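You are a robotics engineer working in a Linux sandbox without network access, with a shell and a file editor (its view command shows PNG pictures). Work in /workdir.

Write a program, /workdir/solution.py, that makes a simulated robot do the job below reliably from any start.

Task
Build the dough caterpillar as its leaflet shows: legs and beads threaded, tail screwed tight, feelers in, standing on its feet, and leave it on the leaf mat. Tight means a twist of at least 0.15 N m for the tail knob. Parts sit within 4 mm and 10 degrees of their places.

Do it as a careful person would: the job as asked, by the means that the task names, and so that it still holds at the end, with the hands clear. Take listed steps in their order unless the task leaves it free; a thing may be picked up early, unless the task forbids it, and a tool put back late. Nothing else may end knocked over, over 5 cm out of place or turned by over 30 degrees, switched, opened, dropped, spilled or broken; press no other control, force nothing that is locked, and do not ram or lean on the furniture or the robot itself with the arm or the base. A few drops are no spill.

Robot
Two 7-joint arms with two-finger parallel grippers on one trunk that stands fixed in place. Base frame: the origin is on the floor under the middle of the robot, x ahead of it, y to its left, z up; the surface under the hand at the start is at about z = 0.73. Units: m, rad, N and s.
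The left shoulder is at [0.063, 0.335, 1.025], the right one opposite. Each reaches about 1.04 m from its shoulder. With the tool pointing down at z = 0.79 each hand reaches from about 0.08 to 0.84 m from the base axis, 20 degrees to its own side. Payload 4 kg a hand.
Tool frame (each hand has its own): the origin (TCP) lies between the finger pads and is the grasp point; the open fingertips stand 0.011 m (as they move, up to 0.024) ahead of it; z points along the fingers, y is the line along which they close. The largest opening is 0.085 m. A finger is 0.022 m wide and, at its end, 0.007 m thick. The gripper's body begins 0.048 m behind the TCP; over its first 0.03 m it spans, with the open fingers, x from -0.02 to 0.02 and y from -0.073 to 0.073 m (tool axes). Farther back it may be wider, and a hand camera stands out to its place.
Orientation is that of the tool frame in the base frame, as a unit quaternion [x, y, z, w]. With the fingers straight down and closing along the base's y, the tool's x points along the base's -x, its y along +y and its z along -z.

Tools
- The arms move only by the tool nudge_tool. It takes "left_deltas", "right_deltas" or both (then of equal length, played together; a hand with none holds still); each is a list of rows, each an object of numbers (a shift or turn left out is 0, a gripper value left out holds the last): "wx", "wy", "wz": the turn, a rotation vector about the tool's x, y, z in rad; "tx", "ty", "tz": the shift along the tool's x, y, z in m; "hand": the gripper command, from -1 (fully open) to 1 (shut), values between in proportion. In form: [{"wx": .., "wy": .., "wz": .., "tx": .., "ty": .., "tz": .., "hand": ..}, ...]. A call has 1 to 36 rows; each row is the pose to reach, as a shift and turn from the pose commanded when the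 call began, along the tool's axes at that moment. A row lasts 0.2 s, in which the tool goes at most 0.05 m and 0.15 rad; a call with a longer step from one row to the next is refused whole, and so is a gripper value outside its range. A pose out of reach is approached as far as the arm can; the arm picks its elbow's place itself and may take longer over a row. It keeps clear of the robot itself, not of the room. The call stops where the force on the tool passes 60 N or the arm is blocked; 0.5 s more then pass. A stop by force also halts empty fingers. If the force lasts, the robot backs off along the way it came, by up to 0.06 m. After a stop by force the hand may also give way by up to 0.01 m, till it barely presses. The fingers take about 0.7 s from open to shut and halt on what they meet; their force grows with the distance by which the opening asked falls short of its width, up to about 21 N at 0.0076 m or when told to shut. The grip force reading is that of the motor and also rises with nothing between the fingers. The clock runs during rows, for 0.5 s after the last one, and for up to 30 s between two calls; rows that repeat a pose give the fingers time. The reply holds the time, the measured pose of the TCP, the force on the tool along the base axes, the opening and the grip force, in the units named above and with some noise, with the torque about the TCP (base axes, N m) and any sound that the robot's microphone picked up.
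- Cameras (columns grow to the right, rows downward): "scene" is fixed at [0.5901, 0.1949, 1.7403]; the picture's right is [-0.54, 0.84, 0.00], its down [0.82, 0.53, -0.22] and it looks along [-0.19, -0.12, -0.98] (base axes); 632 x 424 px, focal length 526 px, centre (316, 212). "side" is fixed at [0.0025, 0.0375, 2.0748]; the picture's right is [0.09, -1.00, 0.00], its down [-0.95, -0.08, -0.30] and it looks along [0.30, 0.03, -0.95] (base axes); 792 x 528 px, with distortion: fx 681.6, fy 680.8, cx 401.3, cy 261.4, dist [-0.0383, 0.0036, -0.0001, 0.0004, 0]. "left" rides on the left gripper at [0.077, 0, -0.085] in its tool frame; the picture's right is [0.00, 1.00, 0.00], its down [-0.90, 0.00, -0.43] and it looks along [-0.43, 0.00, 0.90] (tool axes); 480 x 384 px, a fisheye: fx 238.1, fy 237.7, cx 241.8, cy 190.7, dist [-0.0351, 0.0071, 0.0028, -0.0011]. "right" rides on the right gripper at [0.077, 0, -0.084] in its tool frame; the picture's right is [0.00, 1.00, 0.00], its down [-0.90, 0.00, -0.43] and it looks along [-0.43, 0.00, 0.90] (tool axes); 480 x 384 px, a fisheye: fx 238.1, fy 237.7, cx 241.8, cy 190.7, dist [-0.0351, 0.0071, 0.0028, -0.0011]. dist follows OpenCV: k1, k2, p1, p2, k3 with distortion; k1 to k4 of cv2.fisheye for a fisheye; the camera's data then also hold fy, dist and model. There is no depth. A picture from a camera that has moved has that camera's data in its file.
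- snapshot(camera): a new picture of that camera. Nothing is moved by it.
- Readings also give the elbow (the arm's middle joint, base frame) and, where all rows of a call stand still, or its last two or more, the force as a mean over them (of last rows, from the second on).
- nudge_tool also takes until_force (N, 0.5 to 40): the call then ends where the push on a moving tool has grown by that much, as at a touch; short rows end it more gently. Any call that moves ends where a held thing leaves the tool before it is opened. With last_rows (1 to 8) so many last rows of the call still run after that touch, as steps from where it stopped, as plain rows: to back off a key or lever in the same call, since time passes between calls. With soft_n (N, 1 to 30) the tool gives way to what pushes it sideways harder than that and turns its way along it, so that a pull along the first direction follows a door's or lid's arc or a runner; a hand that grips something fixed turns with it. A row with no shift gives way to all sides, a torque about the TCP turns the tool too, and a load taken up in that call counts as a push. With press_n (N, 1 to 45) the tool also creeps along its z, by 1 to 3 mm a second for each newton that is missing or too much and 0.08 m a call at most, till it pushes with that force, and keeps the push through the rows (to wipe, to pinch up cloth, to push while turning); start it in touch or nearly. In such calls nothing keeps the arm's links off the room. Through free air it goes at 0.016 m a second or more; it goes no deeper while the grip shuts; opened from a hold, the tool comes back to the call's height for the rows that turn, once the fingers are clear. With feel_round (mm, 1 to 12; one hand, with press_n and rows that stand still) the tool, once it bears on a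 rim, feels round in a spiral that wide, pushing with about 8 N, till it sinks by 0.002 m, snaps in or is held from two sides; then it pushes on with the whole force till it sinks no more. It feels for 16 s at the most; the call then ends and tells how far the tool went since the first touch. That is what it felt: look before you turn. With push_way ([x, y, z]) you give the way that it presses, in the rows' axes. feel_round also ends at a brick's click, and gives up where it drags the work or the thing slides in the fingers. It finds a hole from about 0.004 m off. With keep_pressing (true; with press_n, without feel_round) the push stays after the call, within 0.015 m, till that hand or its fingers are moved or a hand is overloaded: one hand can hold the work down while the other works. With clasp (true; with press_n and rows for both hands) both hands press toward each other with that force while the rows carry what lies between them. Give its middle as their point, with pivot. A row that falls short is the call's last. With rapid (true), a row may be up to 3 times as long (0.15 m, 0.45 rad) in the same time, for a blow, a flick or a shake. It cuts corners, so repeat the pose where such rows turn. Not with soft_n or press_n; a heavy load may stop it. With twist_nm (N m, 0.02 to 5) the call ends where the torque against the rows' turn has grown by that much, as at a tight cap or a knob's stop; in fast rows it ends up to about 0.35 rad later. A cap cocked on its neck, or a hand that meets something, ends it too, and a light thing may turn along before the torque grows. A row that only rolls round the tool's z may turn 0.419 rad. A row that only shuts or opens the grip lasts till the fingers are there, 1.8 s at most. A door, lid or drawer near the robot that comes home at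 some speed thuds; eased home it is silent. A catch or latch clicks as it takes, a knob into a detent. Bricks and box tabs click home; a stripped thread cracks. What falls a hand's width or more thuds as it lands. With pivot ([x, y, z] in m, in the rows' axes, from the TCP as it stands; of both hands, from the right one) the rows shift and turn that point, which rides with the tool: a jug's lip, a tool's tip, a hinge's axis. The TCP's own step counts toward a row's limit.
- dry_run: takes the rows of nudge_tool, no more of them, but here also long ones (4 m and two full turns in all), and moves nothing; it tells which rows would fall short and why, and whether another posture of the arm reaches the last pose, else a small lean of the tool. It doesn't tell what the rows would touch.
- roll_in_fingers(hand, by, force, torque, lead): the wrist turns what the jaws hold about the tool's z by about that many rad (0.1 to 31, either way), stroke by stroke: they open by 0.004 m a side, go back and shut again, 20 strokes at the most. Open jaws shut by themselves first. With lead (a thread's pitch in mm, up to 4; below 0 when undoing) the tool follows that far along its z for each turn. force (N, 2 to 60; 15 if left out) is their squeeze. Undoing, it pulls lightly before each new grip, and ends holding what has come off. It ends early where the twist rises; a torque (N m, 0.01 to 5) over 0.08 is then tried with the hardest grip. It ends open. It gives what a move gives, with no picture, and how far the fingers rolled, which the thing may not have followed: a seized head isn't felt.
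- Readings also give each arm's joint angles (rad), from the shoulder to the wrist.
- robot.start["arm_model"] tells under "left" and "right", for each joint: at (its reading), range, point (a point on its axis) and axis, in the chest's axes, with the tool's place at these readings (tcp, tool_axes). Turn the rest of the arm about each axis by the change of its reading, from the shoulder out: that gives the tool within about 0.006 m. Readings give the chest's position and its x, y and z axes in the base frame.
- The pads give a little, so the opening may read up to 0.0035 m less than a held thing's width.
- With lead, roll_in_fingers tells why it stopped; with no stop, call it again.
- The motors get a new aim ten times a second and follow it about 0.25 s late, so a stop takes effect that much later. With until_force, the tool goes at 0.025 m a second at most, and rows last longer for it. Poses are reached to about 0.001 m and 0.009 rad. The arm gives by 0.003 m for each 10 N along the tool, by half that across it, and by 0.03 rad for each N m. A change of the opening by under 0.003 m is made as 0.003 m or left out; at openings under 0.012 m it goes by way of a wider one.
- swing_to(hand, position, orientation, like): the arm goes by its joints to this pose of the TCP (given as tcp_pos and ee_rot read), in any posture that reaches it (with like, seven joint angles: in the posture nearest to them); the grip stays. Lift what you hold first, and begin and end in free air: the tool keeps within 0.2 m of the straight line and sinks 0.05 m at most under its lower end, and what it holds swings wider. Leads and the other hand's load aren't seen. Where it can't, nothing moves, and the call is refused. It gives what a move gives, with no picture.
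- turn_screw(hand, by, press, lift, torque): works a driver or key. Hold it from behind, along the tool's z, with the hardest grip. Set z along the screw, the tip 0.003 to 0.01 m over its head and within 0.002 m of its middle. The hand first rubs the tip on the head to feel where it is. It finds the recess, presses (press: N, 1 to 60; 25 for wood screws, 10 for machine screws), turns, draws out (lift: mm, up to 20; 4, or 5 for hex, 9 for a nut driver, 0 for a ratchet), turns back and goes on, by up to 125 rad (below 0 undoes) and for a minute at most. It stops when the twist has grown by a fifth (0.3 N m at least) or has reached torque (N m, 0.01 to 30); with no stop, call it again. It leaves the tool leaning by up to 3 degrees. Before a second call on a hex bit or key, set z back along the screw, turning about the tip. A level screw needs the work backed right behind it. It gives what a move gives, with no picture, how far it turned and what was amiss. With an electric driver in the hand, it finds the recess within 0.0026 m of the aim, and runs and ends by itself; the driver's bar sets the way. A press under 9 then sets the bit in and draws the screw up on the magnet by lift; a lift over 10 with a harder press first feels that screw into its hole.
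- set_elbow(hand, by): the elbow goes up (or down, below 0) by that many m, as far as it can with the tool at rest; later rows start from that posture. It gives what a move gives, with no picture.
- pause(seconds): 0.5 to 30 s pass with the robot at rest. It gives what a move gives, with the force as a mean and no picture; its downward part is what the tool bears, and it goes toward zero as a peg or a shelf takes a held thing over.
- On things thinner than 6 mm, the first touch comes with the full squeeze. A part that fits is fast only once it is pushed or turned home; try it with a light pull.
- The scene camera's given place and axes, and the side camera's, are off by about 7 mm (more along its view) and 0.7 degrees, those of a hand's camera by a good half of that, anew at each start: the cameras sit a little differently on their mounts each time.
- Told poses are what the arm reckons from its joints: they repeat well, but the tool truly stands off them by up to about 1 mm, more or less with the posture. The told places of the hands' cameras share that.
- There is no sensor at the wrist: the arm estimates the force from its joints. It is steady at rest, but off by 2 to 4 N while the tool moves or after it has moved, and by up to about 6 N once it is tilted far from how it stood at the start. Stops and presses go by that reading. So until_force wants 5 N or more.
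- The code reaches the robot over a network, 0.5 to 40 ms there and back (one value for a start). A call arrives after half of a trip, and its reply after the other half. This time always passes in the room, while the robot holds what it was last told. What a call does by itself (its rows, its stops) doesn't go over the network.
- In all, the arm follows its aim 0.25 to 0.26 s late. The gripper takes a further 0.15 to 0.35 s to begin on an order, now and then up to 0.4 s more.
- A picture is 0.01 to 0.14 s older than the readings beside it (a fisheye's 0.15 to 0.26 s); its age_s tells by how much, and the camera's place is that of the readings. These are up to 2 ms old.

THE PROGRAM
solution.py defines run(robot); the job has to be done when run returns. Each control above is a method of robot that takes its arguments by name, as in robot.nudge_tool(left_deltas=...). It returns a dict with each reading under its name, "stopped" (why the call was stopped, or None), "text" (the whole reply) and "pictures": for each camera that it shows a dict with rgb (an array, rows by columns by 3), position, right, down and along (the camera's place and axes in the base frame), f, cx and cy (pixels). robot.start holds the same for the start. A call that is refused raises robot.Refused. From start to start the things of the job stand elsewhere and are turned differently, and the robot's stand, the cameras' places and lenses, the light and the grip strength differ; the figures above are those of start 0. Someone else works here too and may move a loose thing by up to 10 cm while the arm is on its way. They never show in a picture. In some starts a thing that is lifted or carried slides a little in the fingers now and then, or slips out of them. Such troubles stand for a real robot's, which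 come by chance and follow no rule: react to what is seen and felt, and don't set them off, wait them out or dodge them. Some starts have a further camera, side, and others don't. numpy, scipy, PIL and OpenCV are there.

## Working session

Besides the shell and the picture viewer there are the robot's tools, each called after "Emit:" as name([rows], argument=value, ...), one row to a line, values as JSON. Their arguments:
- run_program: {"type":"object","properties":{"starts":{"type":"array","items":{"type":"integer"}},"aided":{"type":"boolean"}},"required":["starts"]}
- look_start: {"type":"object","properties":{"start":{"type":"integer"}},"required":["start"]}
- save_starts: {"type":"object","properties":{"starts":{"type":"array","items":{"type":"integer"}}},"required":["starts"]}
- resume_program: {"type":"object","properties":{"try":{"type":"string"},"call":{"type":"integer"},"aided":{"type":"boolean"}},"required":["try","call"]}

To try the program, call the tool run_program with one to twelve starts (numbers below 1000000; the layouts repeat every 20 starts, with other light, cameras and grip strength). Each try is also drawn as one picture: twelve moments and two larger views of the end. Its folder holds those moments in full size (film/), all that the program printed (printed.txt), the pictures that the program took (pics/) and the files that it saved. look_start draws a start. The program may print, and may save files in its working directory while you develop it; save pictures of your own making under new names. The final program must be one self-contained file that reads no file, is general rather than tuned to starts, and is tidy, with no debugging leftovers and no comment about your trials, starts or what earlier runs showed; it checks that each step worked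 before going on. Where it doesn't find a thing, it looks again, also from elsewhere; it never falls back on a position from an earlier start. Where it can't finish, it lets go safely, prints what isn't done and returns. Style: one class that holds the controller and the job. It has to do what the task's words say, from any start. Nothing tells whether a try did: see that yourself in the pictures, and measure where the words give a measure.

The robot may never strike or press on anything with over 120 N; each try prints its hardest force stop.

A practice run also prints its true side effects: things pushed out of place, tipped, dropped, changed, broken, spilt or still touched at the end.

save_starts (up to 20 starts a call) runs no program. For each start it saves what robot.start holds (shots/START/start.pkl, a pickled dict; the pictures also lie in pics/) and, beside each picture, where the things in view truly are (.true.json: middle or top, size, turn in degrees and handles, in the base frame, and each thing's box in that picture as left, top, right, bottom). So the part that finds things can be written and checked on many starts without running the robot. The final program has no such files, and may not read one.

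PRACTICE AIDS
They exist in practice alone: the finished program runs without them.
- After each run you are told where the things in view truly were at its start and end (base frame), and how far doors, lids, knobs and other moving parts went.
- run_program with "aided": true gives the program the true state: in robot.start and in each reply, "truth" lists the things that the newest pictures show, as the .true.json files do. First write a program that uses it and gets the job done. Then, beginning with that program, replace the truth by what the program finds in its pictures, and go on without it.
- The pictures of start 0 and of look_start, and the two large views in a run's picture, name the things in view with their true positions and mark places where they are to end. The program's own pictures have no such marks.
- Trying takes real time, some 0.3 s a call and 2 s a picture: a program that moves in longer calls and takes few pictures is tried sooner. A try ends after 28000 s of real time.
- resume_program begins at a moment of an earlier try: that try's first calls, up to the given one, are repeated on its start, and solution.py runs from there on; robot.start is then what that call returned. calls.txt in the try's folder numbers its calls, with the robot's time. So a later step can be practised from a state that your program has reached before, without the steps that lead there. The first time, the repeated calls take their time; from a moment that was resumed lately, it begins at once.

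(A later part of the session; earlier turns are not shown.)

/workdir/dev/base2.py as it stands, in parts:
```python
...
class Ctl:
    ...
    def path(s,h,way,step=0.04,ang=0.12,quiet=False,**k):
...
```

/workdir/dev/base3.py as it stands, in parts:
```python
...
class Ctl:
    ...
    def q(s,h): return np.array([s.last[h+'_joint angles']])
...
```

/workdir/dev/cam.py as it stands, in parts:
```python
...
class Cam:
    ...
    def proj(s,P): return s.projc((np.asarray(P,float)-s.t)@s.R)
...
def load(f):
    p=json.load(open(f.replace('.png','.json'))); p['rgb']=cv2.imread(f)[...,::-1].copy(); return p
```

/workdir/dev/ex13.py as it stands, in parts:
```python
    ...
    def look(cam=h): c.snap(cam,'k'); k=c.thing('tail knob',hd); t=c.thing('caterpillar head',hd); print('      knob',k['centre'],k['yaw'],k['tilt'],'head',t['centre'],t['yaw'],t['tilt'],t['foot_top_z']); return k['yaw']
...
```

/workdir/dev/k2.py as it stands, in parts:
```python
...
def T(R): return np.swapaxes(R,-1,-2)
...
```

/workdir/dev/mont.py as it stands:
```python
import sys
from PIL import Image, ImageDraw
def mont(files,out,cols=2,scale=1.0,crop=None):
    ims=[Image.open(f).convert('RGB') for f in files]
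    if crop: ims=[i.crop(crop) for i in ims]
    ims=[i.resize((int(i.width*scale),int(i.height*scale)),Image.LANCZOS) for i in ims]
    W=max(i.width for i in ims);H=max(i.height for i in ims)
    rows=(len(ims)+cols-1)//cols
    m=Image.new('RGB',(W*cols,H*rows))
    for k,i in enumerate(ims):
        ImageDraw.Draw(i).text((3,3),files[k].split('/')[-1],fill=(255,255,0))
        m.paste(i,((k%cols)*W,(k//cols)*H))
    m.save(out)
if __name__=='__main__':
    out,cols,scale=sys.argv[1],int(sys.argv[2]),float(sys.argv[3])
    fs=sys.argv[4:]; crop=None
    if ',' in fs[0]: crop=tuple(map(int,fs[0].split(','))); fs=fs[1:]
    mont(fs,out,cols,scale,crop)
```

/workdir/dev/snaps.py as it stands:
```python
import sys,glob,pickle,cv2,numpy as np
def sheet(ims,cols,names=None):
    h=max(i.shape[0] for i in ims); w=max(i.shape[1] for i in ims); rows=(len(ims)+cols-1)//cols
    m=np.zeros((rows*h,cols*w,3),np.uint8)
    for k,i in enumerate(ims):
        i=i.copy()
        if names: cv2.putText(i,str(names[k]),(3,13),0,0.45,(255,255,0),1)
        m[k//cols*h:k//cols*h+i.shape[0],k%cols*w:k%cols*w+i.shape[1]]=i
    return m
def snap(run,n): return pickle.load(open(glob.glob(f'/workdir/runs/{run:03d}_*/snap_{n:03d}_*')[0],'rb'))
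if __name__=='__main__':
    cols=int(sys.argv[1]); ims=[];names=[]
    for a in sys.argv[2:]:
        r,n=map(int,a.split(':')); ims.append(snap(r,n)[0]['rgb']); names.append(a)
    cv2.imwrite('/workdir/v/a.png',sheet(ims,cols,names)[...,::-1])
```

View /workdir/v/a.png

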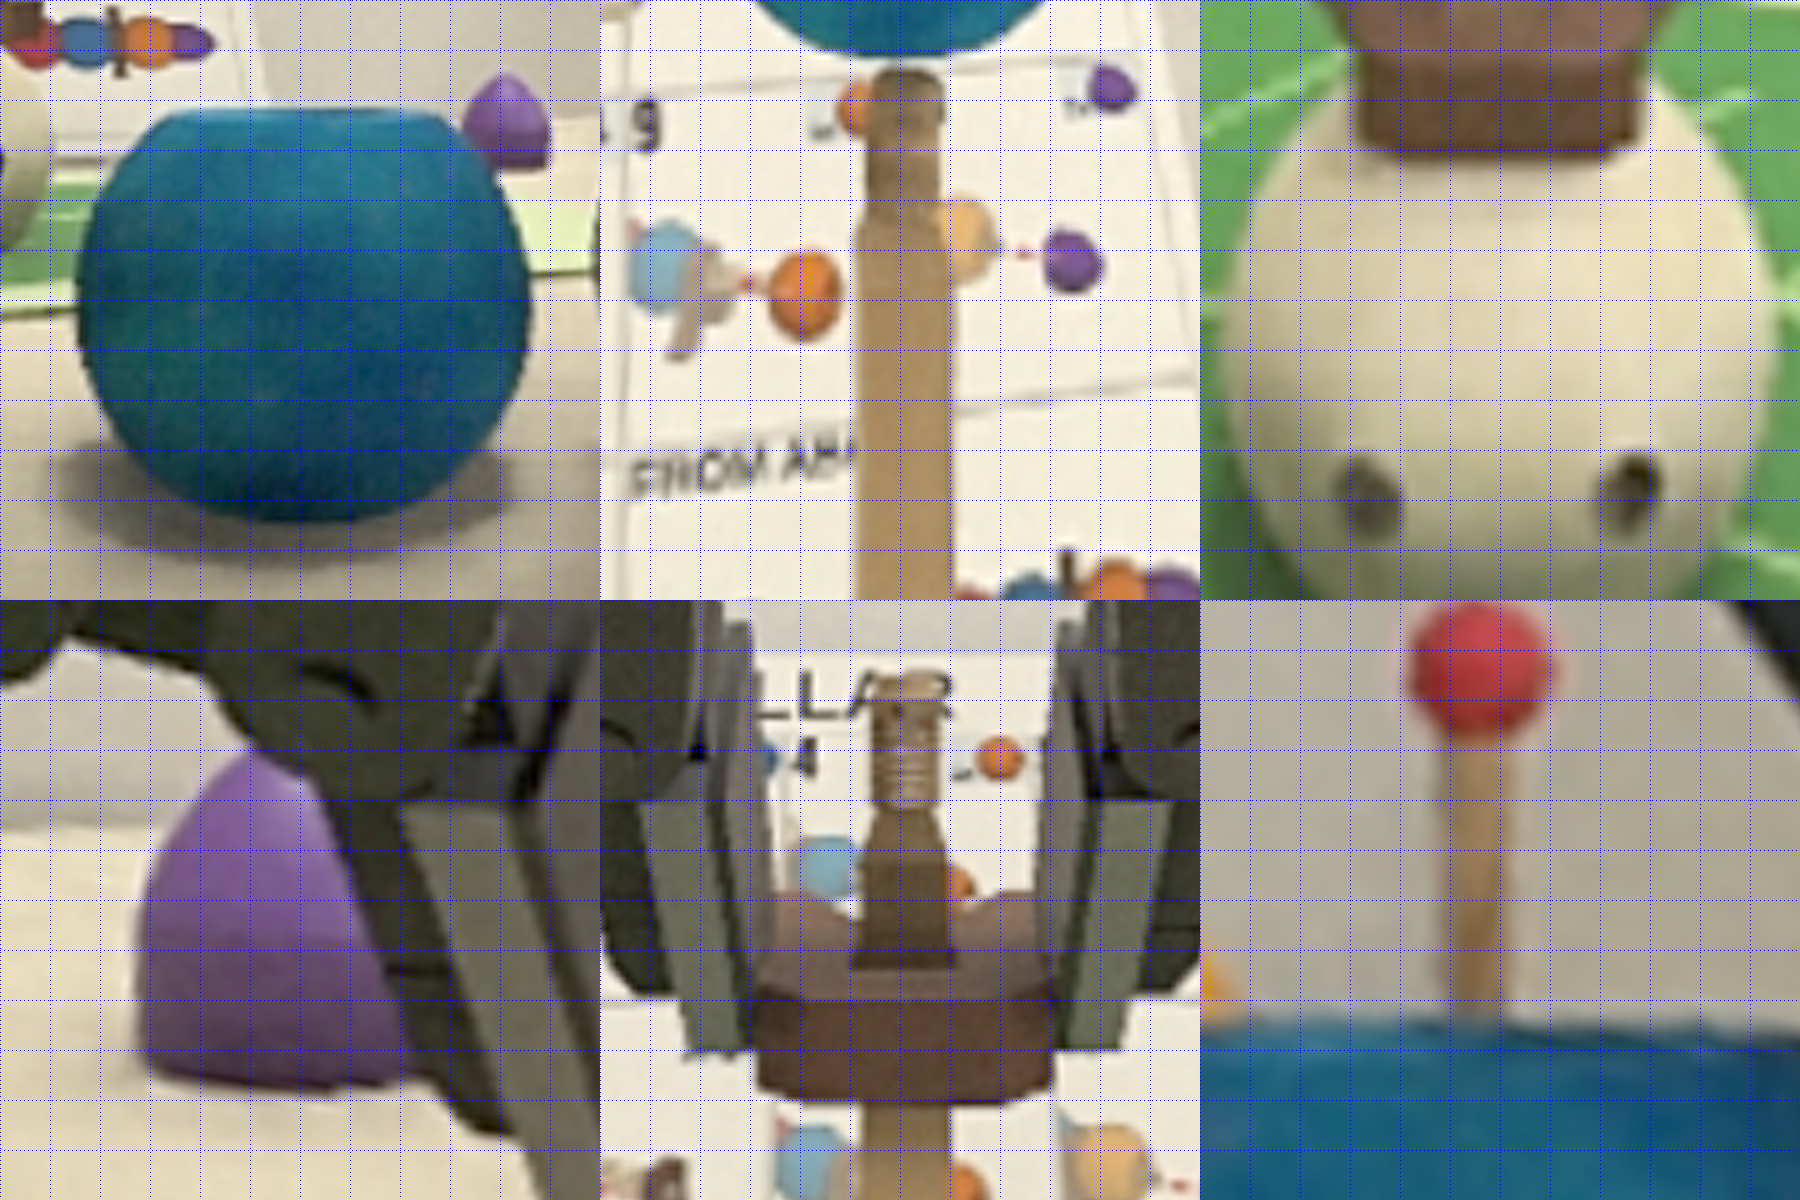

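```bash
cd /workdir && cat shots/0/pics/000_left.true.json | head -c 1500; echo; python3 -c "
import pickle
s=pickle.load(open('shots/0/start.pkl','rb')); print(s.keys()); print({k:v for k,v in s['pictures']['left'].items() if k!='rgb'})"; python3 dev/mont.py v/a.png 4 1 shots/{1,2,4,5,7,9}/pics/000_{left,right}.png
```

```text
{"time_s": 0.0, "things": [{"name": "leaf mat", "top": [0.535, 0.04, 0.732], "size": [0.4, 0.2], "yaw": -90.0}, {"name": "caterpillar head", "centre": [0.524, -0.005, 0.864], "size": [0.054, 0.054, 0.265], "yaw": -6.0, "tilt": 0, "foot_top_z": [0.732, 0.997], "box": [-19, 152, 64, 233]}, {"name": "leg piece", "centre": [0.357, 0.102, 0.735], "size": [0.048, 0.058, 0.01], "yaw": -11.0, "tilt": 0, "foot_top_z": [0.73, 0.74], "box": [66, 60, 99, 96]}, {"name": "dough bead", "centre": [0.356, -0.029, 0.748], "size": [0.044, 0.044, 0.036], "yaw": 95.0, "tilt": 0, "foot_top_z": [0.73, 0.766], "box": [22, 76, 48, 108]}, {"name": "dough bead", "centre": [0.44, 0.284, 0.748], "size": [0.044, 0.044, 0.036], "yaw": 97.0, "tilt": 0, "foot_top_z": [0.73, 0.766], "box": [152, 94, 182, 124]}, {"name": "leg piece", "centre": [0.337, -0.226, 0.735], "size": [0.048, 0.058, 0.01], "yaw": -5.0, "tilt": 0, "foot_top_z": [0.73, 0.74], "box": [-11, 85, 10, 116]}, {"name": "dough bead", "centre": [0.379, -0.119, 0.748], "size": [0.044, 0.044, 0.036], "yaw": 86.0, "tilt": 0, "foot_top_z": [0.73, 0.766], "box": [4, 96, 26, 123]}, {"name": "dough bead", "centre": [0.315, 0.179, 0.748], "size": [0.044, 0.044, 0.036], "yaw": 64.0, "tilt": 0, "foot_top_z": [0.73, 0.766], "box": [92, 31, 126, 65]}, {"name": "leg piece", "centre": [0.366, 0.314, 0.735], "size": [0.048, 0.058, 0.01], "yaw": -172.0, "tilt": 0, "foot_top_z": [0.73, 0.74], "box": [163, 46, 202, 80]}, {"name": "dough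 bead", "centre": [0.504, -0.
dict_keys(['stopped', 'text', 't', 'left_tcp_pos', 'left_ee_rot', 'left_contact_force', 'left_wrist_torque', 'left_gripper_width', 'left_finger_force', 'left_joint angles', 'left_elbow', 'right_tcp_pos', 'right_ee_rot', 'right_contact_force', 'right_wrist_torque', 'right_gripper_width', 'right_finger_force', 'right_joint angles', 'right_elbow', 'chest position', 'chest axes', 'pictures', 'arm_model'])
{'position': array([0.4036, 0.4032, 1.1264]), 'right': array([2.e-04, 1.e+00, 5.e-04]), 'down': array([ 9.016e-01, -4.000e-04,  4.325e-01]), 'along': array([ 4.325e-01,  3.000e-04, -9.016e-01]), 'f': 238.1, 'cx': 241.8, 'cy': 190.7, 'fy': 237.7, 'dist': array([-0.0351,  0.0071,  0.0028, -0.0011]), 'model': 'fisheye', 'age_s': 0.228}
```

View /workdir/v/a.png

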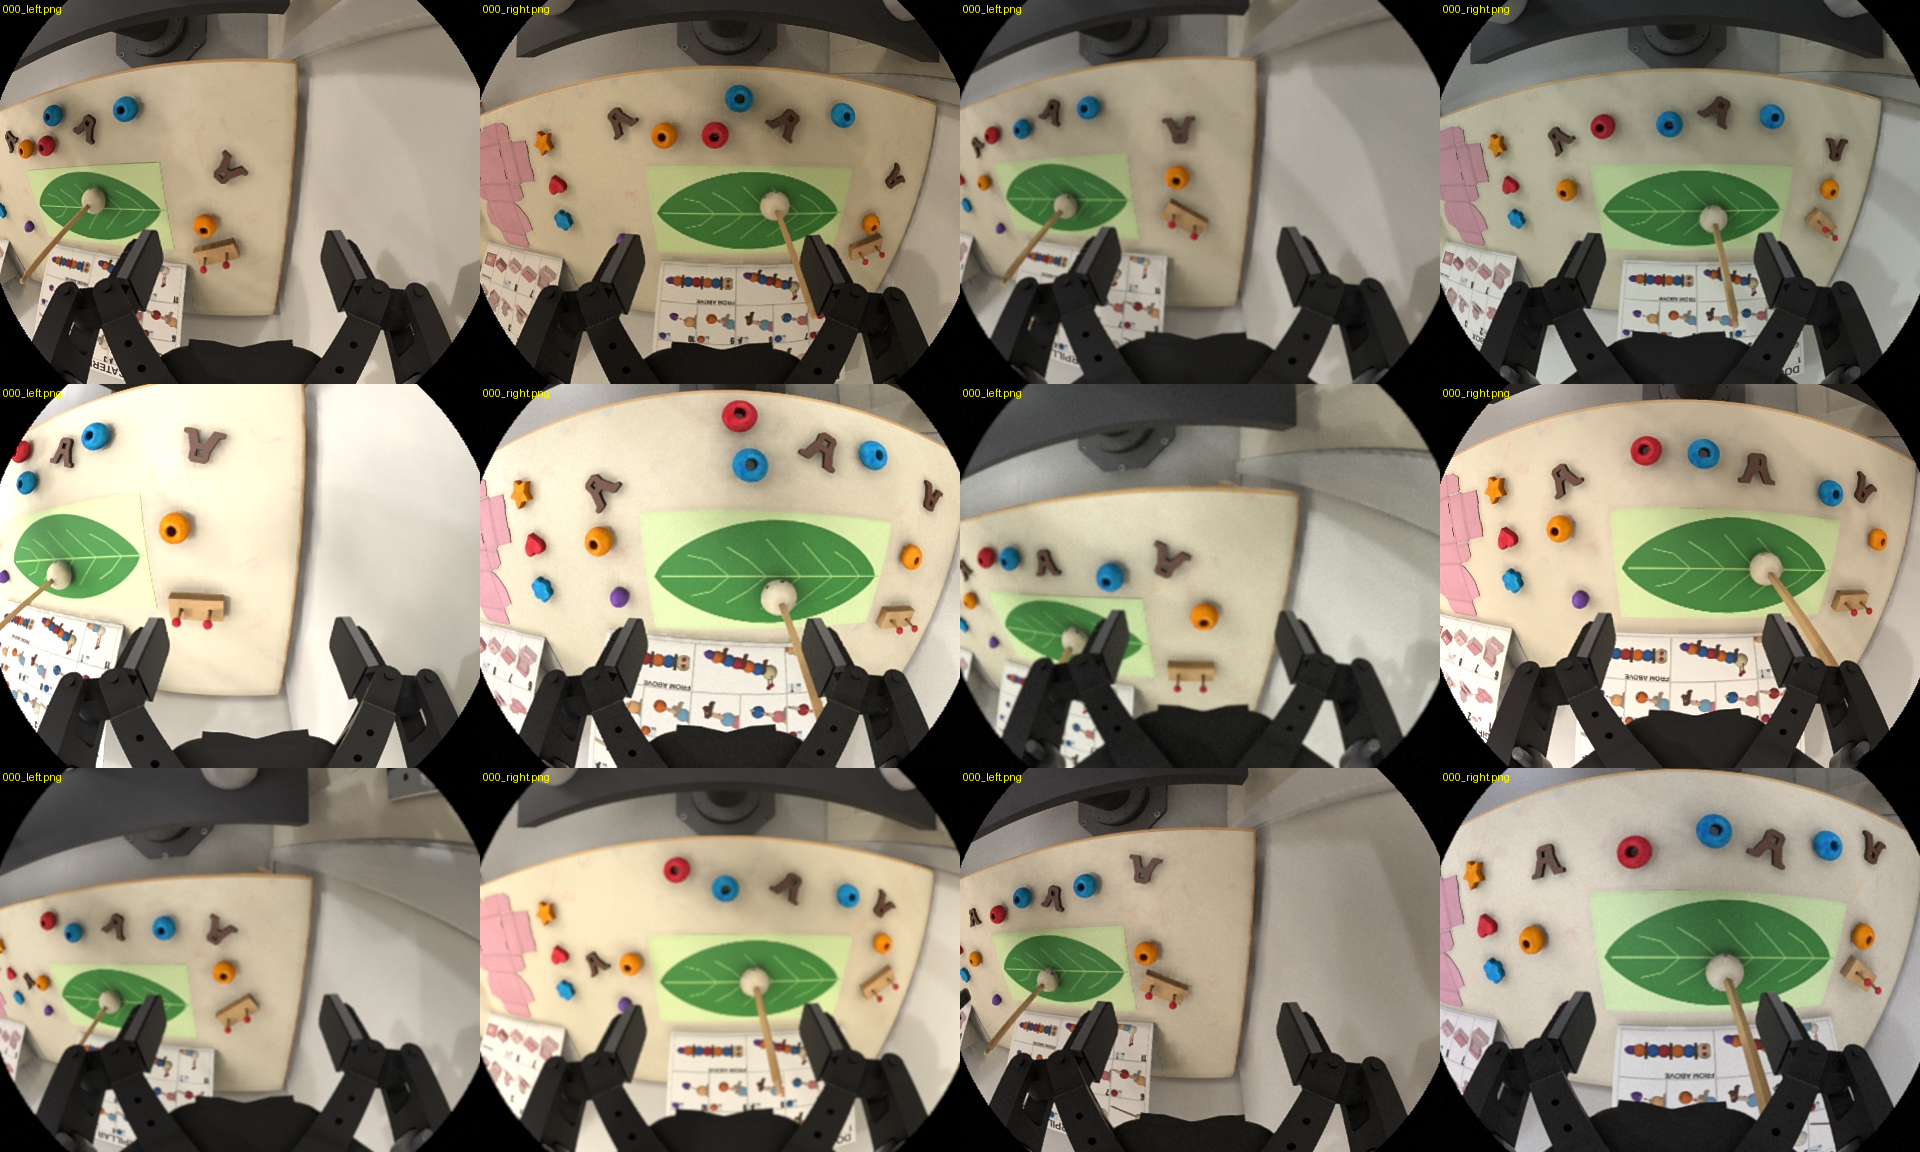

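```bash
cd /workdir && cat > v/t.py <<'E'
import sys; sys.path.insert(0,'dev')
from cam import *; from snaps import *
import collections
D=collections.defaultdict(list)
def hsv(c):
    return cv2.cvtColor(np.asarray(c,'f4').reshape(-1,1,3),cv2.COLOR_RGB2HSV).reshape(-1,3)
items=[]
for s in range(20):
    st=pickle.load(open(f'shots/{s}/start.pkl','rb'))
    for h in('left','right'):
        items.append((st['pictures'][h],json.load(open(f'shots/{s}/pics/000_{h}.true.json'))['things']))
for p,tr in items:
    c=Cam(p); im=p['rgb'].astype('f4')
    g=im.sum(2); lo,hi=np.percentile(g,[60,90]); w=np.median(im[(g>=lo)&(g<=hi)],0)
    D['white'].append(hsv(w/255)[0])
    im=cv2.GaussianBlur(im,(0,0),0.7)/w
    def at(P,name):
        px=c.proj(P)
        if 8<px[0]<472 and 8<px[1]<215 and np.hypot(*(px-c.c))<235:
            v=im[int(round(px[1])),int(round(px[0]))]; q=hsv(v)[0]
            if name=='bead': name='blue' if 150<q[0]<260 else 'orange' if 20<q[0]<70 else 'red'
            if q[0]>300 and name!='knob': q[0]-=360
            D[name].append(q)
    for t in tr:
        n=t['name']
        if n=='leaf mat':
            for d in[(.085,.17),(-.085,.17),(.085,-.17),(-.085,-.17)]: at(np.array(t['top'])+[*d,0],'mat')
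            for d in[(.03,.13),(-.03,-.12)]: at(np.array(t['top'])+[*d,0],'leaf')
            continue
        C=np.array(t['centre'])
        if n=='dough bead':
            for a in range(4): at(C+[.016*np.cos(a*1.57),.016*np.sin(a*1.57),0.013],'bead')
        if n=='leg piece':
            a=np.radians(t['yaw']); at(C+[0,0,.005],'leg')
        if n=='tail knob': at(C,'knob')
        if n=='feeler': at(C+[0,0,.022],'ball')
        if n=='feeler block': at(C+[0,0,.011],'block')
        if n=='caterpillar head': at(C+[-0.015,0,-.1],'head'); at(C+[0,0,0],'rod')
    for d in[(.3,0),(.42,0),(.3,.4),(.55,-.3)]: at(np.r_[d,.73],'table')
np.set_printoptions(precision=2,suppress=True,linewidth=200)
for k,v in D.items():
    v=np.array(v); q=np.percentile(v,[1,10,50,90,99],axis=0); print(f'{k:7s}',len(v),'H',q[:,0].round(),'S',q[:,1],'V',q[:,2])
E
python3 v/t.py
```

```text
white   40 H [32. 36. 39. 47. 66.] S [0.11 0.12 0.23 0.28 0.33] V [0.6  0.65 0.77 0.9  0.99]
mat     87 H [ 92.  96. 102. 113. 141.] S [0.05 0.13 0.17 0.19 0.21] V [1.01 1.06 1.19 1.27 1.34]
leaf    47 H [ 90. 123. 125. 127. 129.] S [0.31 0.37 0.45 0.49 0.5 ] V [0.61 0.66 0.74 0.84 0.91]
head    24 H [ 22.  39.  44.  70. 111.] S [0.02 0.02 0.05 0.1  0.11] V [0.85 0.89 0.98 1.04 1.11]
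rod     4 H [ 36.  36.  37. 169. 220.] S [0.05 0.12 0.35 0.43 0.44] V [0.65 0.69 0.79 0.98 1.05]
leg     103 H [-8.  1. 10. 18. 20.] S [0.08 0.16 0.23 0.35 0.4 ] V [0.23 0.38 0.46 0.54 0.59]
blue    299 H [200. 203. 206. 210. 215.] S [0.04 0.29 0.82 0.88 0.91] V [0.56 0.72 0.89 1.03 1.08]
orange  238 H [23. 29. 34. 36. 46.] S [0.01 0.16 0.87 0.94 0.98] V [0.72 0.9  1.04 1.14 1.19]
ball    11 H [-6. -6. -5. -2.  1.] S [0.7  0.7  0.74 0.77 0.79] V [0.7  0.77 0.82 0.9  0.98]
knob    7 H [261. 261. 264. 266. 267.] S [0.35 0.41 0.55 0.6  0.61] V [0.63 0.65 0.72 0.84 0.87]
block   9 H [27. 30. 32. 33. 34.] S [0.34 0.34 0.35 0.37 0.38] V [0.79 0.84 0.94 0.98 0.99]
table   126 H [-40.  23.  43.  86. 220.] S [0.   0.01 0.03 0.07 0.8 ] V [0.75 0.88 1.   1.1  1.19]
red     125 H [-11.  -8.  -6.  -1.  97.] S [0.01 0.18 0.72 0.77 0.8 ] V [0.62 0.74 0.88 0.97 1.14]
```

```bash
mkdir -p /workdir/src && cd /workdir && cat > src/a_geometry.py <<'E'
"""Builds the dough caterpillar of the leaflet and leaves it standing on the leaf mat.

The head is stood on the mat with its rod up, the legs and beads are threaded from above, and
the tail knob is screwed on while the other hand holds the head. The caterpillar is then tipped
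onto its feet and gets its feelers. Everything is found with the two hand cameras, by fitting
the outlines of the parts to the edges in the pictures.
"""
from types import SimpleNamespace as Record

import cv2
import numpy as np
from numpy.linalg import inv, norm
from scipy.spatial.transform import Rotation

MM = 0.001
DEG = np.pi / 180
UP = np.array([0.0, 0.0, 1.0])
HANDS = ("left", "right")
TABLE = 0.73
MAT_TOP = TABLE + 2 * MM


# ------------------------------------------------------------------ poses, as 4 x 4 matrices

def frame(position=(0, 0, 0), turn=(0, 0, 0)):
    """The pose with that position and rotation vector; stacks of them give stacks."""
    position, turn = np.broadcast_arrays(np.asarray(position, float), np.asarray(turn, float))
    pose = np.zeros(turn.shape[:-1] + (4, 4))
    matrices = Rotation.from_rotvec(turn.reshape(-1, 3).copy()).as_matrix()
    pose[..., :3, :3] = matrices.reshape(turn.shape + (3,))
    pose[..., :3, 3] = position
    pose[..., 3, 3] = 1
    return pose


def origin(pose):
    return pose[..., :3, 3]


def turn_of(pose):
    turns = Rotation.from_matrix(pose[..., :3, :3].reshape(-1, 3, 3)).as_rotvec()
    return turns.reshape(pose.shape[:-2] + (3,))


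def apply(pose, points):
    return points @ np.swapaxes(pose[..., :3, :3], -1, -2) + pose[..., None, :3, 3]


def moved(pose, shift):
    return frame(shift) @ pose


def placed(pose, position):
    return moved(pose, position - origin(pose))


def at_height(pose, z):
    return moved(pose, np.multiply.outer(z - pose[..., 2, 3], UP))


def upright(position, yaw=0.0):
    return frame(position, np.multiply.outer(yaw, UP))


def aim(position, heading, lean=0.0):
    """A tool pose, fingers down, that leans them toward the heading and its camera away."""
    return upright(position, heading) @ frame(turn=(0, np.pi - lean, 0))


def heading_of(pose):
    return np.arctan2(-pose[..., 0, 1], pose[..., 1, 1])


def tilt_of(pose):
    return np.arccos(np.clip(pose[2, 2], -1, 1))


def toward(heading):
    return np.array([np.cos(heading), np.sin(heading), 0.0])


def wrap(angle):
    return (angle + np.pi) % (2 * np.pi) - np.pi


def unit(vectors):
    return vectors / np.maximum(norm(vectors, axis=-1, keepdims=True), 1e-12)


def apart(one, other):
    """The level distance between two poses."""
    return norm((origin(one) - origin(other))[..., :2], axis=-1)


def between(start, end, swing, share):
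    """The pose a share of the way along a straight move that swings so far about the vertical."""
    rest = turn_of(inv(start) @ upright((0, 0, 0), -swing) @ end)
    pose = upright((0, 0, 0), swing * share) @ start @ frame(turn=rest * share)
    return placed(pose, origin(start) + (origin(end) - origin(start)) * share)
E
cat > src/b_shapes.py <<'E'


# ------------------------------------------------------------------ the parts

# A shape is a list of convex pieces. Each has a mix of red, green and blue that reads higher
# inside its outline than outside. A piece that is `facing` somewhere is a hole in a surface.
MIX = {"blue": (-1, 0, 1), "orange": (1, 0, -1), "red": (1, -1, 0), "purple": (0, -1.5, 1.5),
       "green": (-1.5, 3, -1.5), "cream": (1, -2, 1), "wood": (2, 0, -2), "dark": (-0.4, -0.5, -0.3)}
# Hue in degrees, saturation and brightness, each from and to, with the table taken for white.
COLOURS = {"blue": (180, 230, 0.45, 1, 0.2, 2), "orange": (18, 55, 0.6, 1, 0.4, 2),
           "red": (-25, 12, 0.52, 1, 0.25, 2), "purple": (240, 300, 0.28, 1, 0.2, 2),
           "brown": (-25, 32, 0.1, 0.6, 0.17, 0.72), "green": (80, 160, 0.09, 1, 0.3, 2)}


def piece(points, colour=None, facing=None):
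    mix = None if colour is None else np.array(MIX[colour], float)
    return Record(points=np.asarray(points, float) * MM, mix=mix, facing=facing)


def lathe(profile, sides=36):
    angles = np.arange(sides) * 2 * np.pi / sides
    return np.array([(r * np.cos(a), r * np.sin(a), z) for r, z in profile for a in angles])


def ball(radius, half_length, centre=0.0):
    angles = np.linspace(-1, 1, 13) * np.arcsin(half_length / radius)
    return lathe(zip(radius * np.cos(angles), centre + radius * np.sin(angles)))


def box(xs, ys, zs):
    return np.array([(x, y, z) for x in xs for y in ys for z in zs], float)


def plate(corners, side=1):
    return np.array([(x, side * y, z) for x, y in corners for z in (-5, 5)], float)


def posed(shape, pose):
    return [Record(points=apply(pose, each.points), mix=each.mix,
                   facing=None if each.facing is None else pose[:3, :3] @ each.facing)
            for each in shape]


def bead(colour):
    bores = [piece(lathe([(7, 18 * end)]), "dark", end * UP) for end in (1, -1)]
    return [piece(ball(22, 18), colour)] + bores


# Each part's z runs along the rod, toward the tail, and its x toward the feet.
HUB = [(-14, 8.5), (-8.8, 14), (4.9, 14), (14, 4)]
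SHANK = [(4.9, 14), (25.3, 21.8), (34, 21.8), (34, 11.5), (14, 4), (4.9, 4)]
TOE = [(25.3, 21.8), (27.2, 29), (31.5, 29), (34, 26), (34, 21.8)]
LEG = ([piece(np.r_[plate(HUB), plate(HUB, -1)], "dark")]
       + [piece(plate(corners, side), "dark") for corners in (SHANK, TOE) for side in (1, -1)]
       + [piece(box((-4.8, 4.8), (-4.8, 4.8), [5 * end]), "dark", end * UP) for end in (1, -1)])
KNOB = [piece(lathe([(16, -17), (16, -5), (15.2, -1), (13.5, 3.5), (11.3, 7.5), (8.5, 11.2),
                     (5, 14.7), (1.5, 17)]), "purple")]
STICK = 51.5 * MM                      # from the middle of a feeler's ball to its foot
FEELER = [piece(ball(7.5, 7.5), "red"), piece(lathe([(3, 0), (3, -49), (2, -51.5)], 16), "wood")]
HEAD_BACK, ROD_TIP = 21 * MM, 244 * MM  # along the rod, from the middle of the head
HOLES = np.array([(-24.2, 12, -2), (-24.2, -12, -2)]) * MM
HOLE_DEPTH = 17 * MM
HEAD = [piece(ball(27, 21), "cream")] + [
    piece([hole + (side * 0.496 * y, y, z) for y, z, _ in lathe([(3.4, 0)], 16)], "dark",
          unit(hole)) for hole, side in zip(HOLES / MM, (1, -1))]
ROD = [piece(box((-4.5, 4.5), (-4.5, 4.5), (21, 224)), "wood"),
       piece(lathe([(3.6, 224), (3.6, 243), (2.8, 244)], 16), "wood")]
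MAT = [piece(box((-100, 100), (-200, 200), [0]), "green")]

SHAPES = {"leg": LEG, "knob": KNOB, "feeler": FEELER,
          **{colour: bead(colour) for colour in ("blue", "orange", "red")}}
ORDER = ("leg", "blue", "orange", "leg", "red", "blue", "leg", "orange")
E
cat > src/c_seeing.py <<'E'


# ------------------------------------------------------------------ pictures

def make_view(picture, tool, opening, mount):
    """A hand camera's picture, white-balanced on its bright parts, with the camera's true pose."""
    rgb = picture["rgb"].astype(np.float32)
    brightness = rgb.sum(axis=2)
    low, high = np.percentile(brightness, (60, 90))
    white = np.median(rgb[(brightness >= low) & (brightness <= high)], axis=0)
    axes = np.column_stack([picture[axis] for axis in ("right", "down", "along")])
    told = frame(picture["position"], Rotation.from_matrix(axes).as_rotvec())
    return Record(rgb=cv2.GaussianBlur(rgb / np.maximum(white, 1), (0, 0), 0.6), tool=tool,
                  pose=told @ mount, opening=opening, dist=np.array(picture["dist"]),
                  focal=np.array([picture["f"], picture["fy"]]),
                  centre=np.array([picture["cx"], picture["cy"]]))


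def stretch(view, angle):
    return np.polyval(np.r_[view.dist[::-1], 1], angle ** 2)


def project(view, points):
    local = (points - origin(view.pose)) @ view.pose[:3, :3]
    angle = np.arctan2(norm(local[..., :2], axis=-1), local[..., 2])[..., None]
    return unit(local[..., :2]) * angle * stretch(view, angle) * view.focal + view.centre


def sight(view, pixels):
    """The directions, in the base frame, in which those pixels look."""
    offset = (pixels - view.centre) / view.focal
    angle = radius = norm(offset, axis=-1, keepdims=True)
    for _ in range(6):
        angle = radius / stretch(view, angle)
    return np.concatenate([unit(offset) * np.sin(angle), np.cos(angle)], -1) @ view.pose[:3, :3].T


def in_picture(view, pixels, margin=6):
    size = np.array(view.rgb.shape[1::-1])
    return (((pixels > margin) & (pixels < size - margin)).all(axis=-1)
            & (norm(pixels - view.centre, axis=-1) < 0.53 * size[0] - margin))


def sample(view, pixels):
    pixels = pixels.astype(np.float32)
    return cv2.remap(view.rgb, pixels[..., 0], pixels[..., 1], cv2.INTER_LINEAR)


def coloured(rgb, colour):
    hue, saturation, value = np.moveaxis(cv2.cvtColor(rgb, cv2.COLOR_RGB2HSV), -1, 0)
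    first, last, pale, full, dark, bright = COLOURS[colour]
    return (((hue - first) % 360 < last - first) & (saturation > pale) & (saturation <= full)
            & (value > dark) & (value < bright))


def patches(view, colour, z):
    """The patches of a colour, each as the points where its pixels meet the level z."""
    mask = cv2.morphologyEx(coloured(view.rgb, colour).astype(np.uint8), cv2.MORPH_OPEN,
                            np.ones((3, 3), np.uint8))
    count, labels = cv2.connectedComponents(mask)
    eye, found = origin(view.pose), []
    for label in range(1, count):
        pixels = np.argwhere(labels == label)[:, ::-1]
        rays = sight(view, pixels)
        if len(pixels) >= 15 and rays[:, 2].max() < -0.15:
            ranges = (z - eye[2]) / rays[:, 2]
            points = eye + rays * ranges[:, None]
            width = 2 * np.sqrt((ranges ** 2).sum() / view.focal.prod() / np.pi)
            found.append(Record(points=points, middle=points.mean(axis=0), width=width))
    return found


def fingers(view):
    """Blank pieces for what the hand hides in its own picture."""
    half = view.opening / 2 / MM
    tip = 24 - 13 * (half / 42.5) ** 3
    blocks = [box((-11, 11), (half, half + 8), (tip - 38, tip)),
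              box((-8, 8), (half, half + 14), (tip - 45, tip - 6)),
              np.r_[box((-14, 19), (half + 1, half + 30), [tip - 42]),
                    box((-19, 19), (10, 62), [-80])]]
    return posed([piece(block * (1, side, 1)) for block in blocks for side in (1, -1)], view.tool)


def outline(view, shape, spacing=2.5):
    """Points along the outline of a posed shape: in space, in the picture, normal and mix."""
    eye = origin(view.pose)
    shape = [each for each in shape if each.facing is None
             or each.facing @ unit(eye - each.points.mean(axis=0)) > 0.35]
    ahead = unit(sum(unit(each.points.mean(axis=0) - eye) for each in shape if each.mix is not None))
    across = unit(np.cross(ahead, view.pose[:3, 1]))
    axes = np.column_stack([across, np.cross(ahead, across), ahead])
    hulls, rims = [], []
    for each in shape:
        local = (each.points - eye) @ axes
        flat = local[:, :2] / np.maximum(local[:, 2:], 0.1 * norm(local, axis=1, keepdims=True))
        order = cv2.convexHull(flat.astype(np.float32), returnPoints=False)[:, 0]
        order = np.r_[order, order[0]]
        outward = unit(np.diff(flat[order], axis=0)[:, ::-1] * (1, -1))
        if each.facing is None:
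            hulls.append((each, outward, (outward * flat[order[1:]]).sum(axis=1)))
        if each.mix is not None:
            rims.append((each, each.points[order], outward))
    found = []
    for each, corners, outward in rims:
        angles = norm(np.diff(unit(corners - eye), axis=0), axis=1)
        lengths = np.r_[0, np.cumsum(angles)] * view.focal[0]
        marks = np.arange(spacing / 2, lengths[-1], spacing)
        side = np.searchsorted(lengths, marks) - 1
        share = (marks - lengths[side]) / np.diff(lengths)[side]
        ranges = norm(corners - eye, axis=1)
        share = share * ranges[side] / (share * ranges[side] + (1 - share) * ranges[side + 1])
        points = corners[side] + (corners[side + 1] - corners[side]) * share[:, None]
        local = (points - eye) @ axes
        beyond = local[:, :2] / local[:, 2:] + outward[side] * 1.5 / view.focal[0]
        pixels = project(view, points)
        keep = in_picture(view, pixels)
        for other, normals, limits in hulls:
            if other is not each and (each.facing is None or other.mix is None):
                keep &= (beyond @ normals.T > limits).any(axis=1)
        along = unit(project(view, points + unit(np.diff(corners, axis=0))[side] * 1e-5) - pixels)
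        found.append(np.c_[points, pixels, along[:, ::-1] * (1, -1),
                           np.tile(each.mix, (len(points), 1))][keep])
    return np.split(np.concatenate(found), (3, 5, 7), axis=1)


def edges(view, pixels, normals, mixes, reach):
    """How far along each normal the picture's edge lies, and how much that finding counts."""
    steps = np.arange(-reach - 1.5, reach + 1.6, 0.5)
    colours = sample(view, pixels[:, None] + normals[:, None] * steps[:, None])
    profile = (colours * mixes[:, None]).sum(axis=2)
    fall, steps = profile[:, :-4] - profile[:, 4:], steps[2:-2]
    left, middle, right = fall[:, :-2], fall[:, 1:-1], fall[:, 2:]
    peaks = np.where((middle >= left) & (middle >= right), middle, 0)
    best = np.argmax(peaks / (1 + (steps[1:-1] / reach) ** 2), axis=1)
    left, middle, right, peak = (row[np.arange(len(best)), best]
                                 for row in (left, middle, right, peaks))
    offsets = steps[1:-1][best] + 0.25 * (right - left) / np.maximum(2 * middle - left - right, 1e-6)
    return np.where(peak > 0, offsets, 0), np.clip((peak - 0.04) / 0.08, 0, 1)


def fit(views, shape, guess, slack, reaches=(8, 5, 3, 2, 2), axes=np.eye(3), hidden=fingers):
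    """The pose near a guess at which a shape's outline lies on the edges in the pictures.

    slack is the uncertainty of the guess along and about the axes, in mm and degrees. Returns
    the pose and the share of the outline that the pictures bear out.
    """
    scale = np.r_[np.multiply(slack, np.repeat((MM, DEG), 3)), 0.4]
    change, pose, score = np.zeros(7), guess, 0.0
    blanks = [hidden(view) for view in views]
    for reach in reaches:
        slopes, gaps, weights = [], [], []
        for view, blank in zip(views, blanks):
            points, pixels, normals, mixes = outline(view, posed(shape, pose) + blank)
            if len(points):
                offsets, counts = edges(view, pixels, normals, mixes, reach)
                pull = ((project(view, points + axes.T[:, None] * 1e-5) - pixels) * normals).sum(2)
                twist = np.cross((points - origin(pose)) @ axes, pull.T)
                slopes.append(np.c_[pull.T / 1e-5, twist / 1e-5, np.ones(len(points))] * scale)
                gaps.append(offsets - change[6] * scale[6])
                weights.append(counts)
        if sum(map(len, gaps)) < 12:
            return guess, 0.0
        slopes, gaps, weights = (np.concatenate(rows) for rows in (slopes, gaps, weights))
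        step = np.zeros(7)
        for tolerance in (reach, reach / 2, reach / 4, reach / 4):
            trust = weights / (1 + ((gaps - slopes @ step) / tolerance) ** 2) ** 2
            step = np.linalg.solve(slopes.T * trust @ slopes + np.eye(7),
                                   slopes.T * trust @ gaps - change)
        change += step
        score = np.mean(weights * np.exp(-(gaps - slopes @ step) ** 2))
        shift, turn = (change * scale)[:6].reshape(2, 3) @ axes.T
        pose = placed(frame(turn=turn) @ guess, origin(guess) + shift)
    return pose, score
E
cat > dev/lib.py <<'E'
import sys,glob,pickle,json,os,time
sys.path.insert(0,'/workdir/dev')
src=''.join(open(f).read() for f in sorted(glob.glob('/workdir/src/[a-y]_*.py')))
open('/workdir/job.py','w').write(src)
sys.path.insert(0,'/workdir')
from job import *
import job
from snaps import sheet,snap
np.set_printoptions(precision=4,suppress=True,linewidth=200)
def tool_of(rd,h): return frame(rd[h+'_tcp_pos'],Rotation.from_quat(rd[h+'_ee_rot']).as_rotvec())
def start_view(s,h,mount=np.eye(4)):
    st=pickle.load(open(f'/workdir/shots/{s}/start.pkl','rb'))
    v=make_view(st['pictures'][h],tool_of(st,h),st[h+'_gripper_width'],mount); v.raw=st['pictures'][h]['rgb']
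    return v,json.load(open(f'/workdir/shots/{s}/pics/000_{h}.true.json'))['things']
def snap_view(run,n,mounts=None):
    f=glob.glob(f'/workdir/runs/{run:03d}_*/snap_{n:03d}_*')[0]; h='left' if '_left_' in f else 'right'
    p,rd,tr=pickle.load(open(f,'rb'))
    v=make_view(p,tool_of(rd,h),rd[h+'_gripper_width'],mounts[h] if mounts else np.eye(4)); v.raw=p['rgb']; v.hand=h; v.tag=os.path.basename(f)[5:-4]
    return v,tr
def colour_at(v,C):
    px=project(v,np.array([C+[.016*np.cos(a),.016*np.sin(a),.012] for a in range(6)]))
    c=sample(v,px[None]); return max(('blue','orange','red'),key=lambda k:coloured(c,k).sum())
def true_pose(t):
    C=np.array(t.get('centre',t.get('top'))); a=t['yaw']*DEG; n=t['name']
    if n=='leaf mat': return upright(C,a+np.pi/2)
    if n=='leg piece': return upright(C-0.01*toward(a),a)
    if n=='caterpillar head': return upright([*C[:2],0.753],a)
    if n=='feeler': return upright(C+0.0215*UP,a)
    return upright(C,a)
def true_shape(v,t):
    n=t['name']
    if n=='dough bead': return SHAPES[colour_at(v,np.array(t['centre']))]
    return {'leaf mat':MAT,'leg piece':LEG,'caterpillar head':HEAD+ROD,'feeler':FEELER,'tail knob':KNOB}.get(n)
def draw(v,shape,zoom=4,hidden=None,crop=True,size=None,reach=2,gamma=0.8):
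    pts,px,nm,mx=outline(v,shape+(hidden or fingers)(v))
    im=(255*(v.raw/255.)**gamma).astype('u1')
    if not len(px): return im
    off,w=edges(v,px,nm,mx,reach)
    lo=np.maximum(px.min(0)-12,0).astype(int) if crop else np.array([0,0]); hi=(px.max(0)+12).astype(int) if crop else np.array([480,384])
    im=im[lo[1]:hi[1],lo[0]:hi[0]]
    if size: zoom=size/max(im.shape[:2])
    im=cv2.resize(im,None,fx=zoom,fy=zoom,interpolation=cv2.INTER_CUBIC)
    for p,o,k in zip(px,off,w):
        q=((p-lo+0.5)*zoom-0.5); cv2.circle(im,tuple(np.round(q*8).astype(int)),9,(0,255,0) if k>.5 and abs(o)<1 else (255,0,255),-1,cv2.LINE_AA,3)
    return im
def show(ims,cols=4,names=None,out='/workdir/v/a.png'): cv2.imwrite(out,sheet(ims,cols,names)[...,::-1])
def six(F): return np.r_[origin(F)/MM,turn_of(F)/DEG].round(2)
E
cat > v/t.py <<'E'
exec(open('dev/lib.py').read())
ims=[];M={}
for s in range(20):
  for h in HANDS:
    v,tr=start_view(s,h); sh=[]
    for t in tr:
        S=true_shape(v,t)
        if S and in_picture(v,project(v,origin(true_pose(t)))): sh+=posed(S,inv(v.pose)@true_pose(t))
    t0=time.time(); F,sc=fit([v],sh,v.pose,(4,4,4,.6,.6,.6),reaches=(8,5,3,2,2,2))
    m=inv(F)@v.pose; M[s,h]=m
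    print(s,h,six(m),round(sc,2),round(time.time()-t0,2),six(inv(v.tool)@v.pose),v.opening)
    if s in(0,5): ims.append(draw(v,posed(sh,F),2,crop=False))
pickle.dump(M,open('v/mount_truth.pkl','wb'))
A=np.array([six(m) for m in M.values()]); print(A.mean(0),A.std(0))
show(ims,2)
E
python3 v/t.py
```

```text
0 left [0.51 4.2  4.18 0.31 0.21 0.12] 0.83 0.07 [ 76.33  -0.3  -84.85 -20.03 -19.99  88.39] 0.0853
0 right [ 0.39  1.15 -0.66 -0.14  0.05 -0.03] 0.82 0.08 [ 77.1    0.09 -84.5  -20.09 -20.08  88.4 ] 0.0853
1 left [ 1.61 -1.16  1.6  -0.6  -0.17 -0.3 ] 0.85 0.08 [ 77.43  -0.54 -84.76 -19.89 -19.97  88.33] 0.0853
1 right [ 0.52  0.32  0.28  0.45 -0.24 -0.1 ] 0.87 0.08 [ 76.43   0.05 -84.55 -19.92 -19.97  88.42] 0.0853
2 left [ 1.56  0.95 -1.93 -0.3  -0.03  0.2 ] 0.79 0.08 [ 76.43   0.9  -84.85 -19.93 -19.89  88.43] 0.0852
2 right [ 1.91 -0.64 -6.83  0.41  0.15  0.26] 0.85 0.08 [ 76.73  -0.1  -84.35 -19.99 -19.83  88.43] 0.0852
3 left [-0.8   5.3   1.35 -0.47  0.13 -0.17] 0.8 0.06 [ 78.03   0.1  -84.56 -19.88 -20.01  88.42] 0.0851
3 right [-0.    0.66 -2.23 -0.02 -0.24 -0.16] 0.84 0.08 [ 76.8   -0.15 -84.4  -19.91 -20.03  88.45] 0.0851
4 left [-3.2  -1.26  3.03 -0.07 -0.28  0.03] 0.62 0.05 [ 76.3   -0.5  -84.8  -20.07 -19.95  88.38] 0.0853
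4 right [-0.67 -0.92 -0.72  0.14 -0.35 -0.09] 0.85 0.08 [ 77.     0.17 -84.3  -20.   -20.03  88.36] 0.0853
5 left [ -0.34   0.06 -12.58  -0.44   0.21  -0.47] 0.75 0.07 [ 74.9    0.56 -81.6  -20.07 -20.06  88.3 ] 0.0851
5 right [-3.66  0.35 -8.62  0.35  0.02 -0.53] 0.87 0.08 [ 76.5   -0.2  -84.5  -20.12 -20.06  88.38] 0.0851
6 left [ 1.76  4.33 -5.83  0.01  0.25 -0.07] 0.79 0.08 [ 77.6   -0.7  -84.8  -20.01 -20.01  88.38] 0.0853
6 right [-1.68  1.25 -2.04 -0.07  0.18 -0.06] 0.83 0.08 [ 76.87   0.15 -84.45 -19.99 -20.06  88.37] 0.0853
7 left [ 0.34  0.83 -1.94 -0.16  0.34  0.16] 0.77 0.08 [ 76.2    0.53 -84.6  -19.93 -20.01  88.39] 0.0853
7 right [ 0.53 -0.94 -2.05  0.64  0.16  0.39] 0.8 0.08 [ 76.83  -0.1  -84.35 -19.93 -20.04  88.39] 0.0853
8 left [ 4.22 -1.35  2.09 -0.29 -0.16  0.03] 0.83 0.06 [ 76.5   -0.4  -84.8  -19.99 -20.02  88.35] 0.0853
8 right [-1.52  3.06  7.53  0.05  0.05  0.59] 0.84 0.08 [ 77.     0.2  -84.5  -19.9  -20.    88.37] 0.0853
9 left [ 2.96  0.08  3.02 -0.    0.08 -0.26] 0.84 0.08 [ 77.83  -0.21 -84.66 -19.98 -19.98  88.37] 0.0852
9 right [ 3.19  4.87  3.24  0.38  0.48 -0.29] 0.82 0.08 [ 76.83   0.   -84.45 -19.99 -19.96  88.46] 0.0852
10 left [-0.43 -1.74 -0.06 -0.19 -0.11 -0.38] 0.78 0.08 [ 77.03   0.1  -85.05 -19.99 -19.92  88.37] 0.0853
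10 right [ 2.94  4.3   5.87 -0.13 -0.14  0.46] 0.82 0.08 [ 76.5   -0.19 -84.5  -19.96 -20.    88.38] 0.0853
11 left [ 1.45  0.93  2.72  0.16 -0.33  0.18] 0.8 0.06 [ 76.5   -0.33 -84.4  -19.97 -20.09  88.34] 0.0853
11 right [ 5.05 -0.    1.75 -0.22  0.26 -0.14] 0.81 0.08 [ 76.9    0.2  -84.7  -19.98 -20.05  88.33] 0.0853
12 left [1.8  4.1  4.61 0.22 0.43 0.26] 0.76 0.06 [ 77.5    0.6  -84.7  -19.95 -20.    88.37] 0.0853
12 right [-1.08  0.81  7.05 -0.32  0.18  0.44] 0.82 0.08 [ 76.9   -0.2  -84.4  -19.97 -19.97  88.41] 0.0853
13 left [ 0.13  0.74 -3.42  0.14  0.23 -0.01] 0.8 0.05 [ 76.73  -0.8  -84.75 -20.08 -20.04  88.44] 0.0853
13 right [-4.4  -1.57  2.14  0.18  0.07 -0.15] 0.84 0.08 [ 77.03  -0.15 -84.85 -20.12 -19.99  88.38] 0.0853
14 left [1.87 0.09 1.4  0.16 0.03 0.52] 0.81 0.06 [ 77.33   0.4  -84.85 -19.96 -20.06  88.41] 0.0853
14 right [-1.65  0.02 -3.48  0.27  0.28 -0.48] 0.86 0.08 [ 76.6   -0.25 -84.5  -20.   -20.1   88.42] 0.0853
15 left [-2.81 -0.69  0.46  0.13 -0.   -0.15] 0.81 0.08 [ 76.6    1.05 -85.   -19.95 -20.06  88.46] 0.0851
15 right [ 0.18 -0.46  5.69  0.31 -0.03  0.06] 0.8 0.08 [ 76.9   -0.08 -84.3  -19.95 -20.14  88.42] 0.0851
16 left [-3.19  0.9  -5.73  0.15  0.25 -0.71] 0.78 0.06 [ 77.33  -0.8  -84.55 -19.94 -19.91  88.41] 0.0851
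16 right [  3.29   4.03 -11.52   0.01  -0.07  -0.14] 0.78 0.08 [ 76.13   0.52 -82.65 -19.91 -20.02  88.45] 0.0851
17 left [ 3.1   0.79 -4.1  -0.18  0.2   0.07] 0.77 0.06 [ 77.    -0.5  -84.9  -19.89 -20.07  88.34] 0.0853
17 right [ 2.34  1.64 -2.29  0.16  0.07 -0.02] 0.77 0.08 [ 76.6    0.1  -84.4  -19.94 -20.03  88.31] 0.0853
18 left [-0.21  0.89  7.49  0.5   0.07 -0.  ] 0.79 0.06 [ 77.53   0.4  -84.76 -20.03 -19.89  88.53] 0.0852
18 right [2.6  4.04 2.99 0.07 0.15 0.51] 0.84 0.08 [ 76.93   0.11 -84.65 -20.02 -19.95  88.53] 0.0852
19 left [ 3.88  5.92  3.97 -0.12  0.1  -0.3 ] 0.82 0.06 [ 77.49  -0.71 -85.07 -19.92 -19.91  88.42] 0.0853
19 right [-0.78  0.66  3.08 -0.3   0.05 -0.01] 0.85 0.08 [ 76.8    0.2  -84.4  -19.96 -20.    88.34] 0.0853
[ 0.5427  1.1635 -0.0122  0.0295  0.0632 -0.0185] [2.24   2.0735 4.7525 0.2791 0.1958 0.2983]
```

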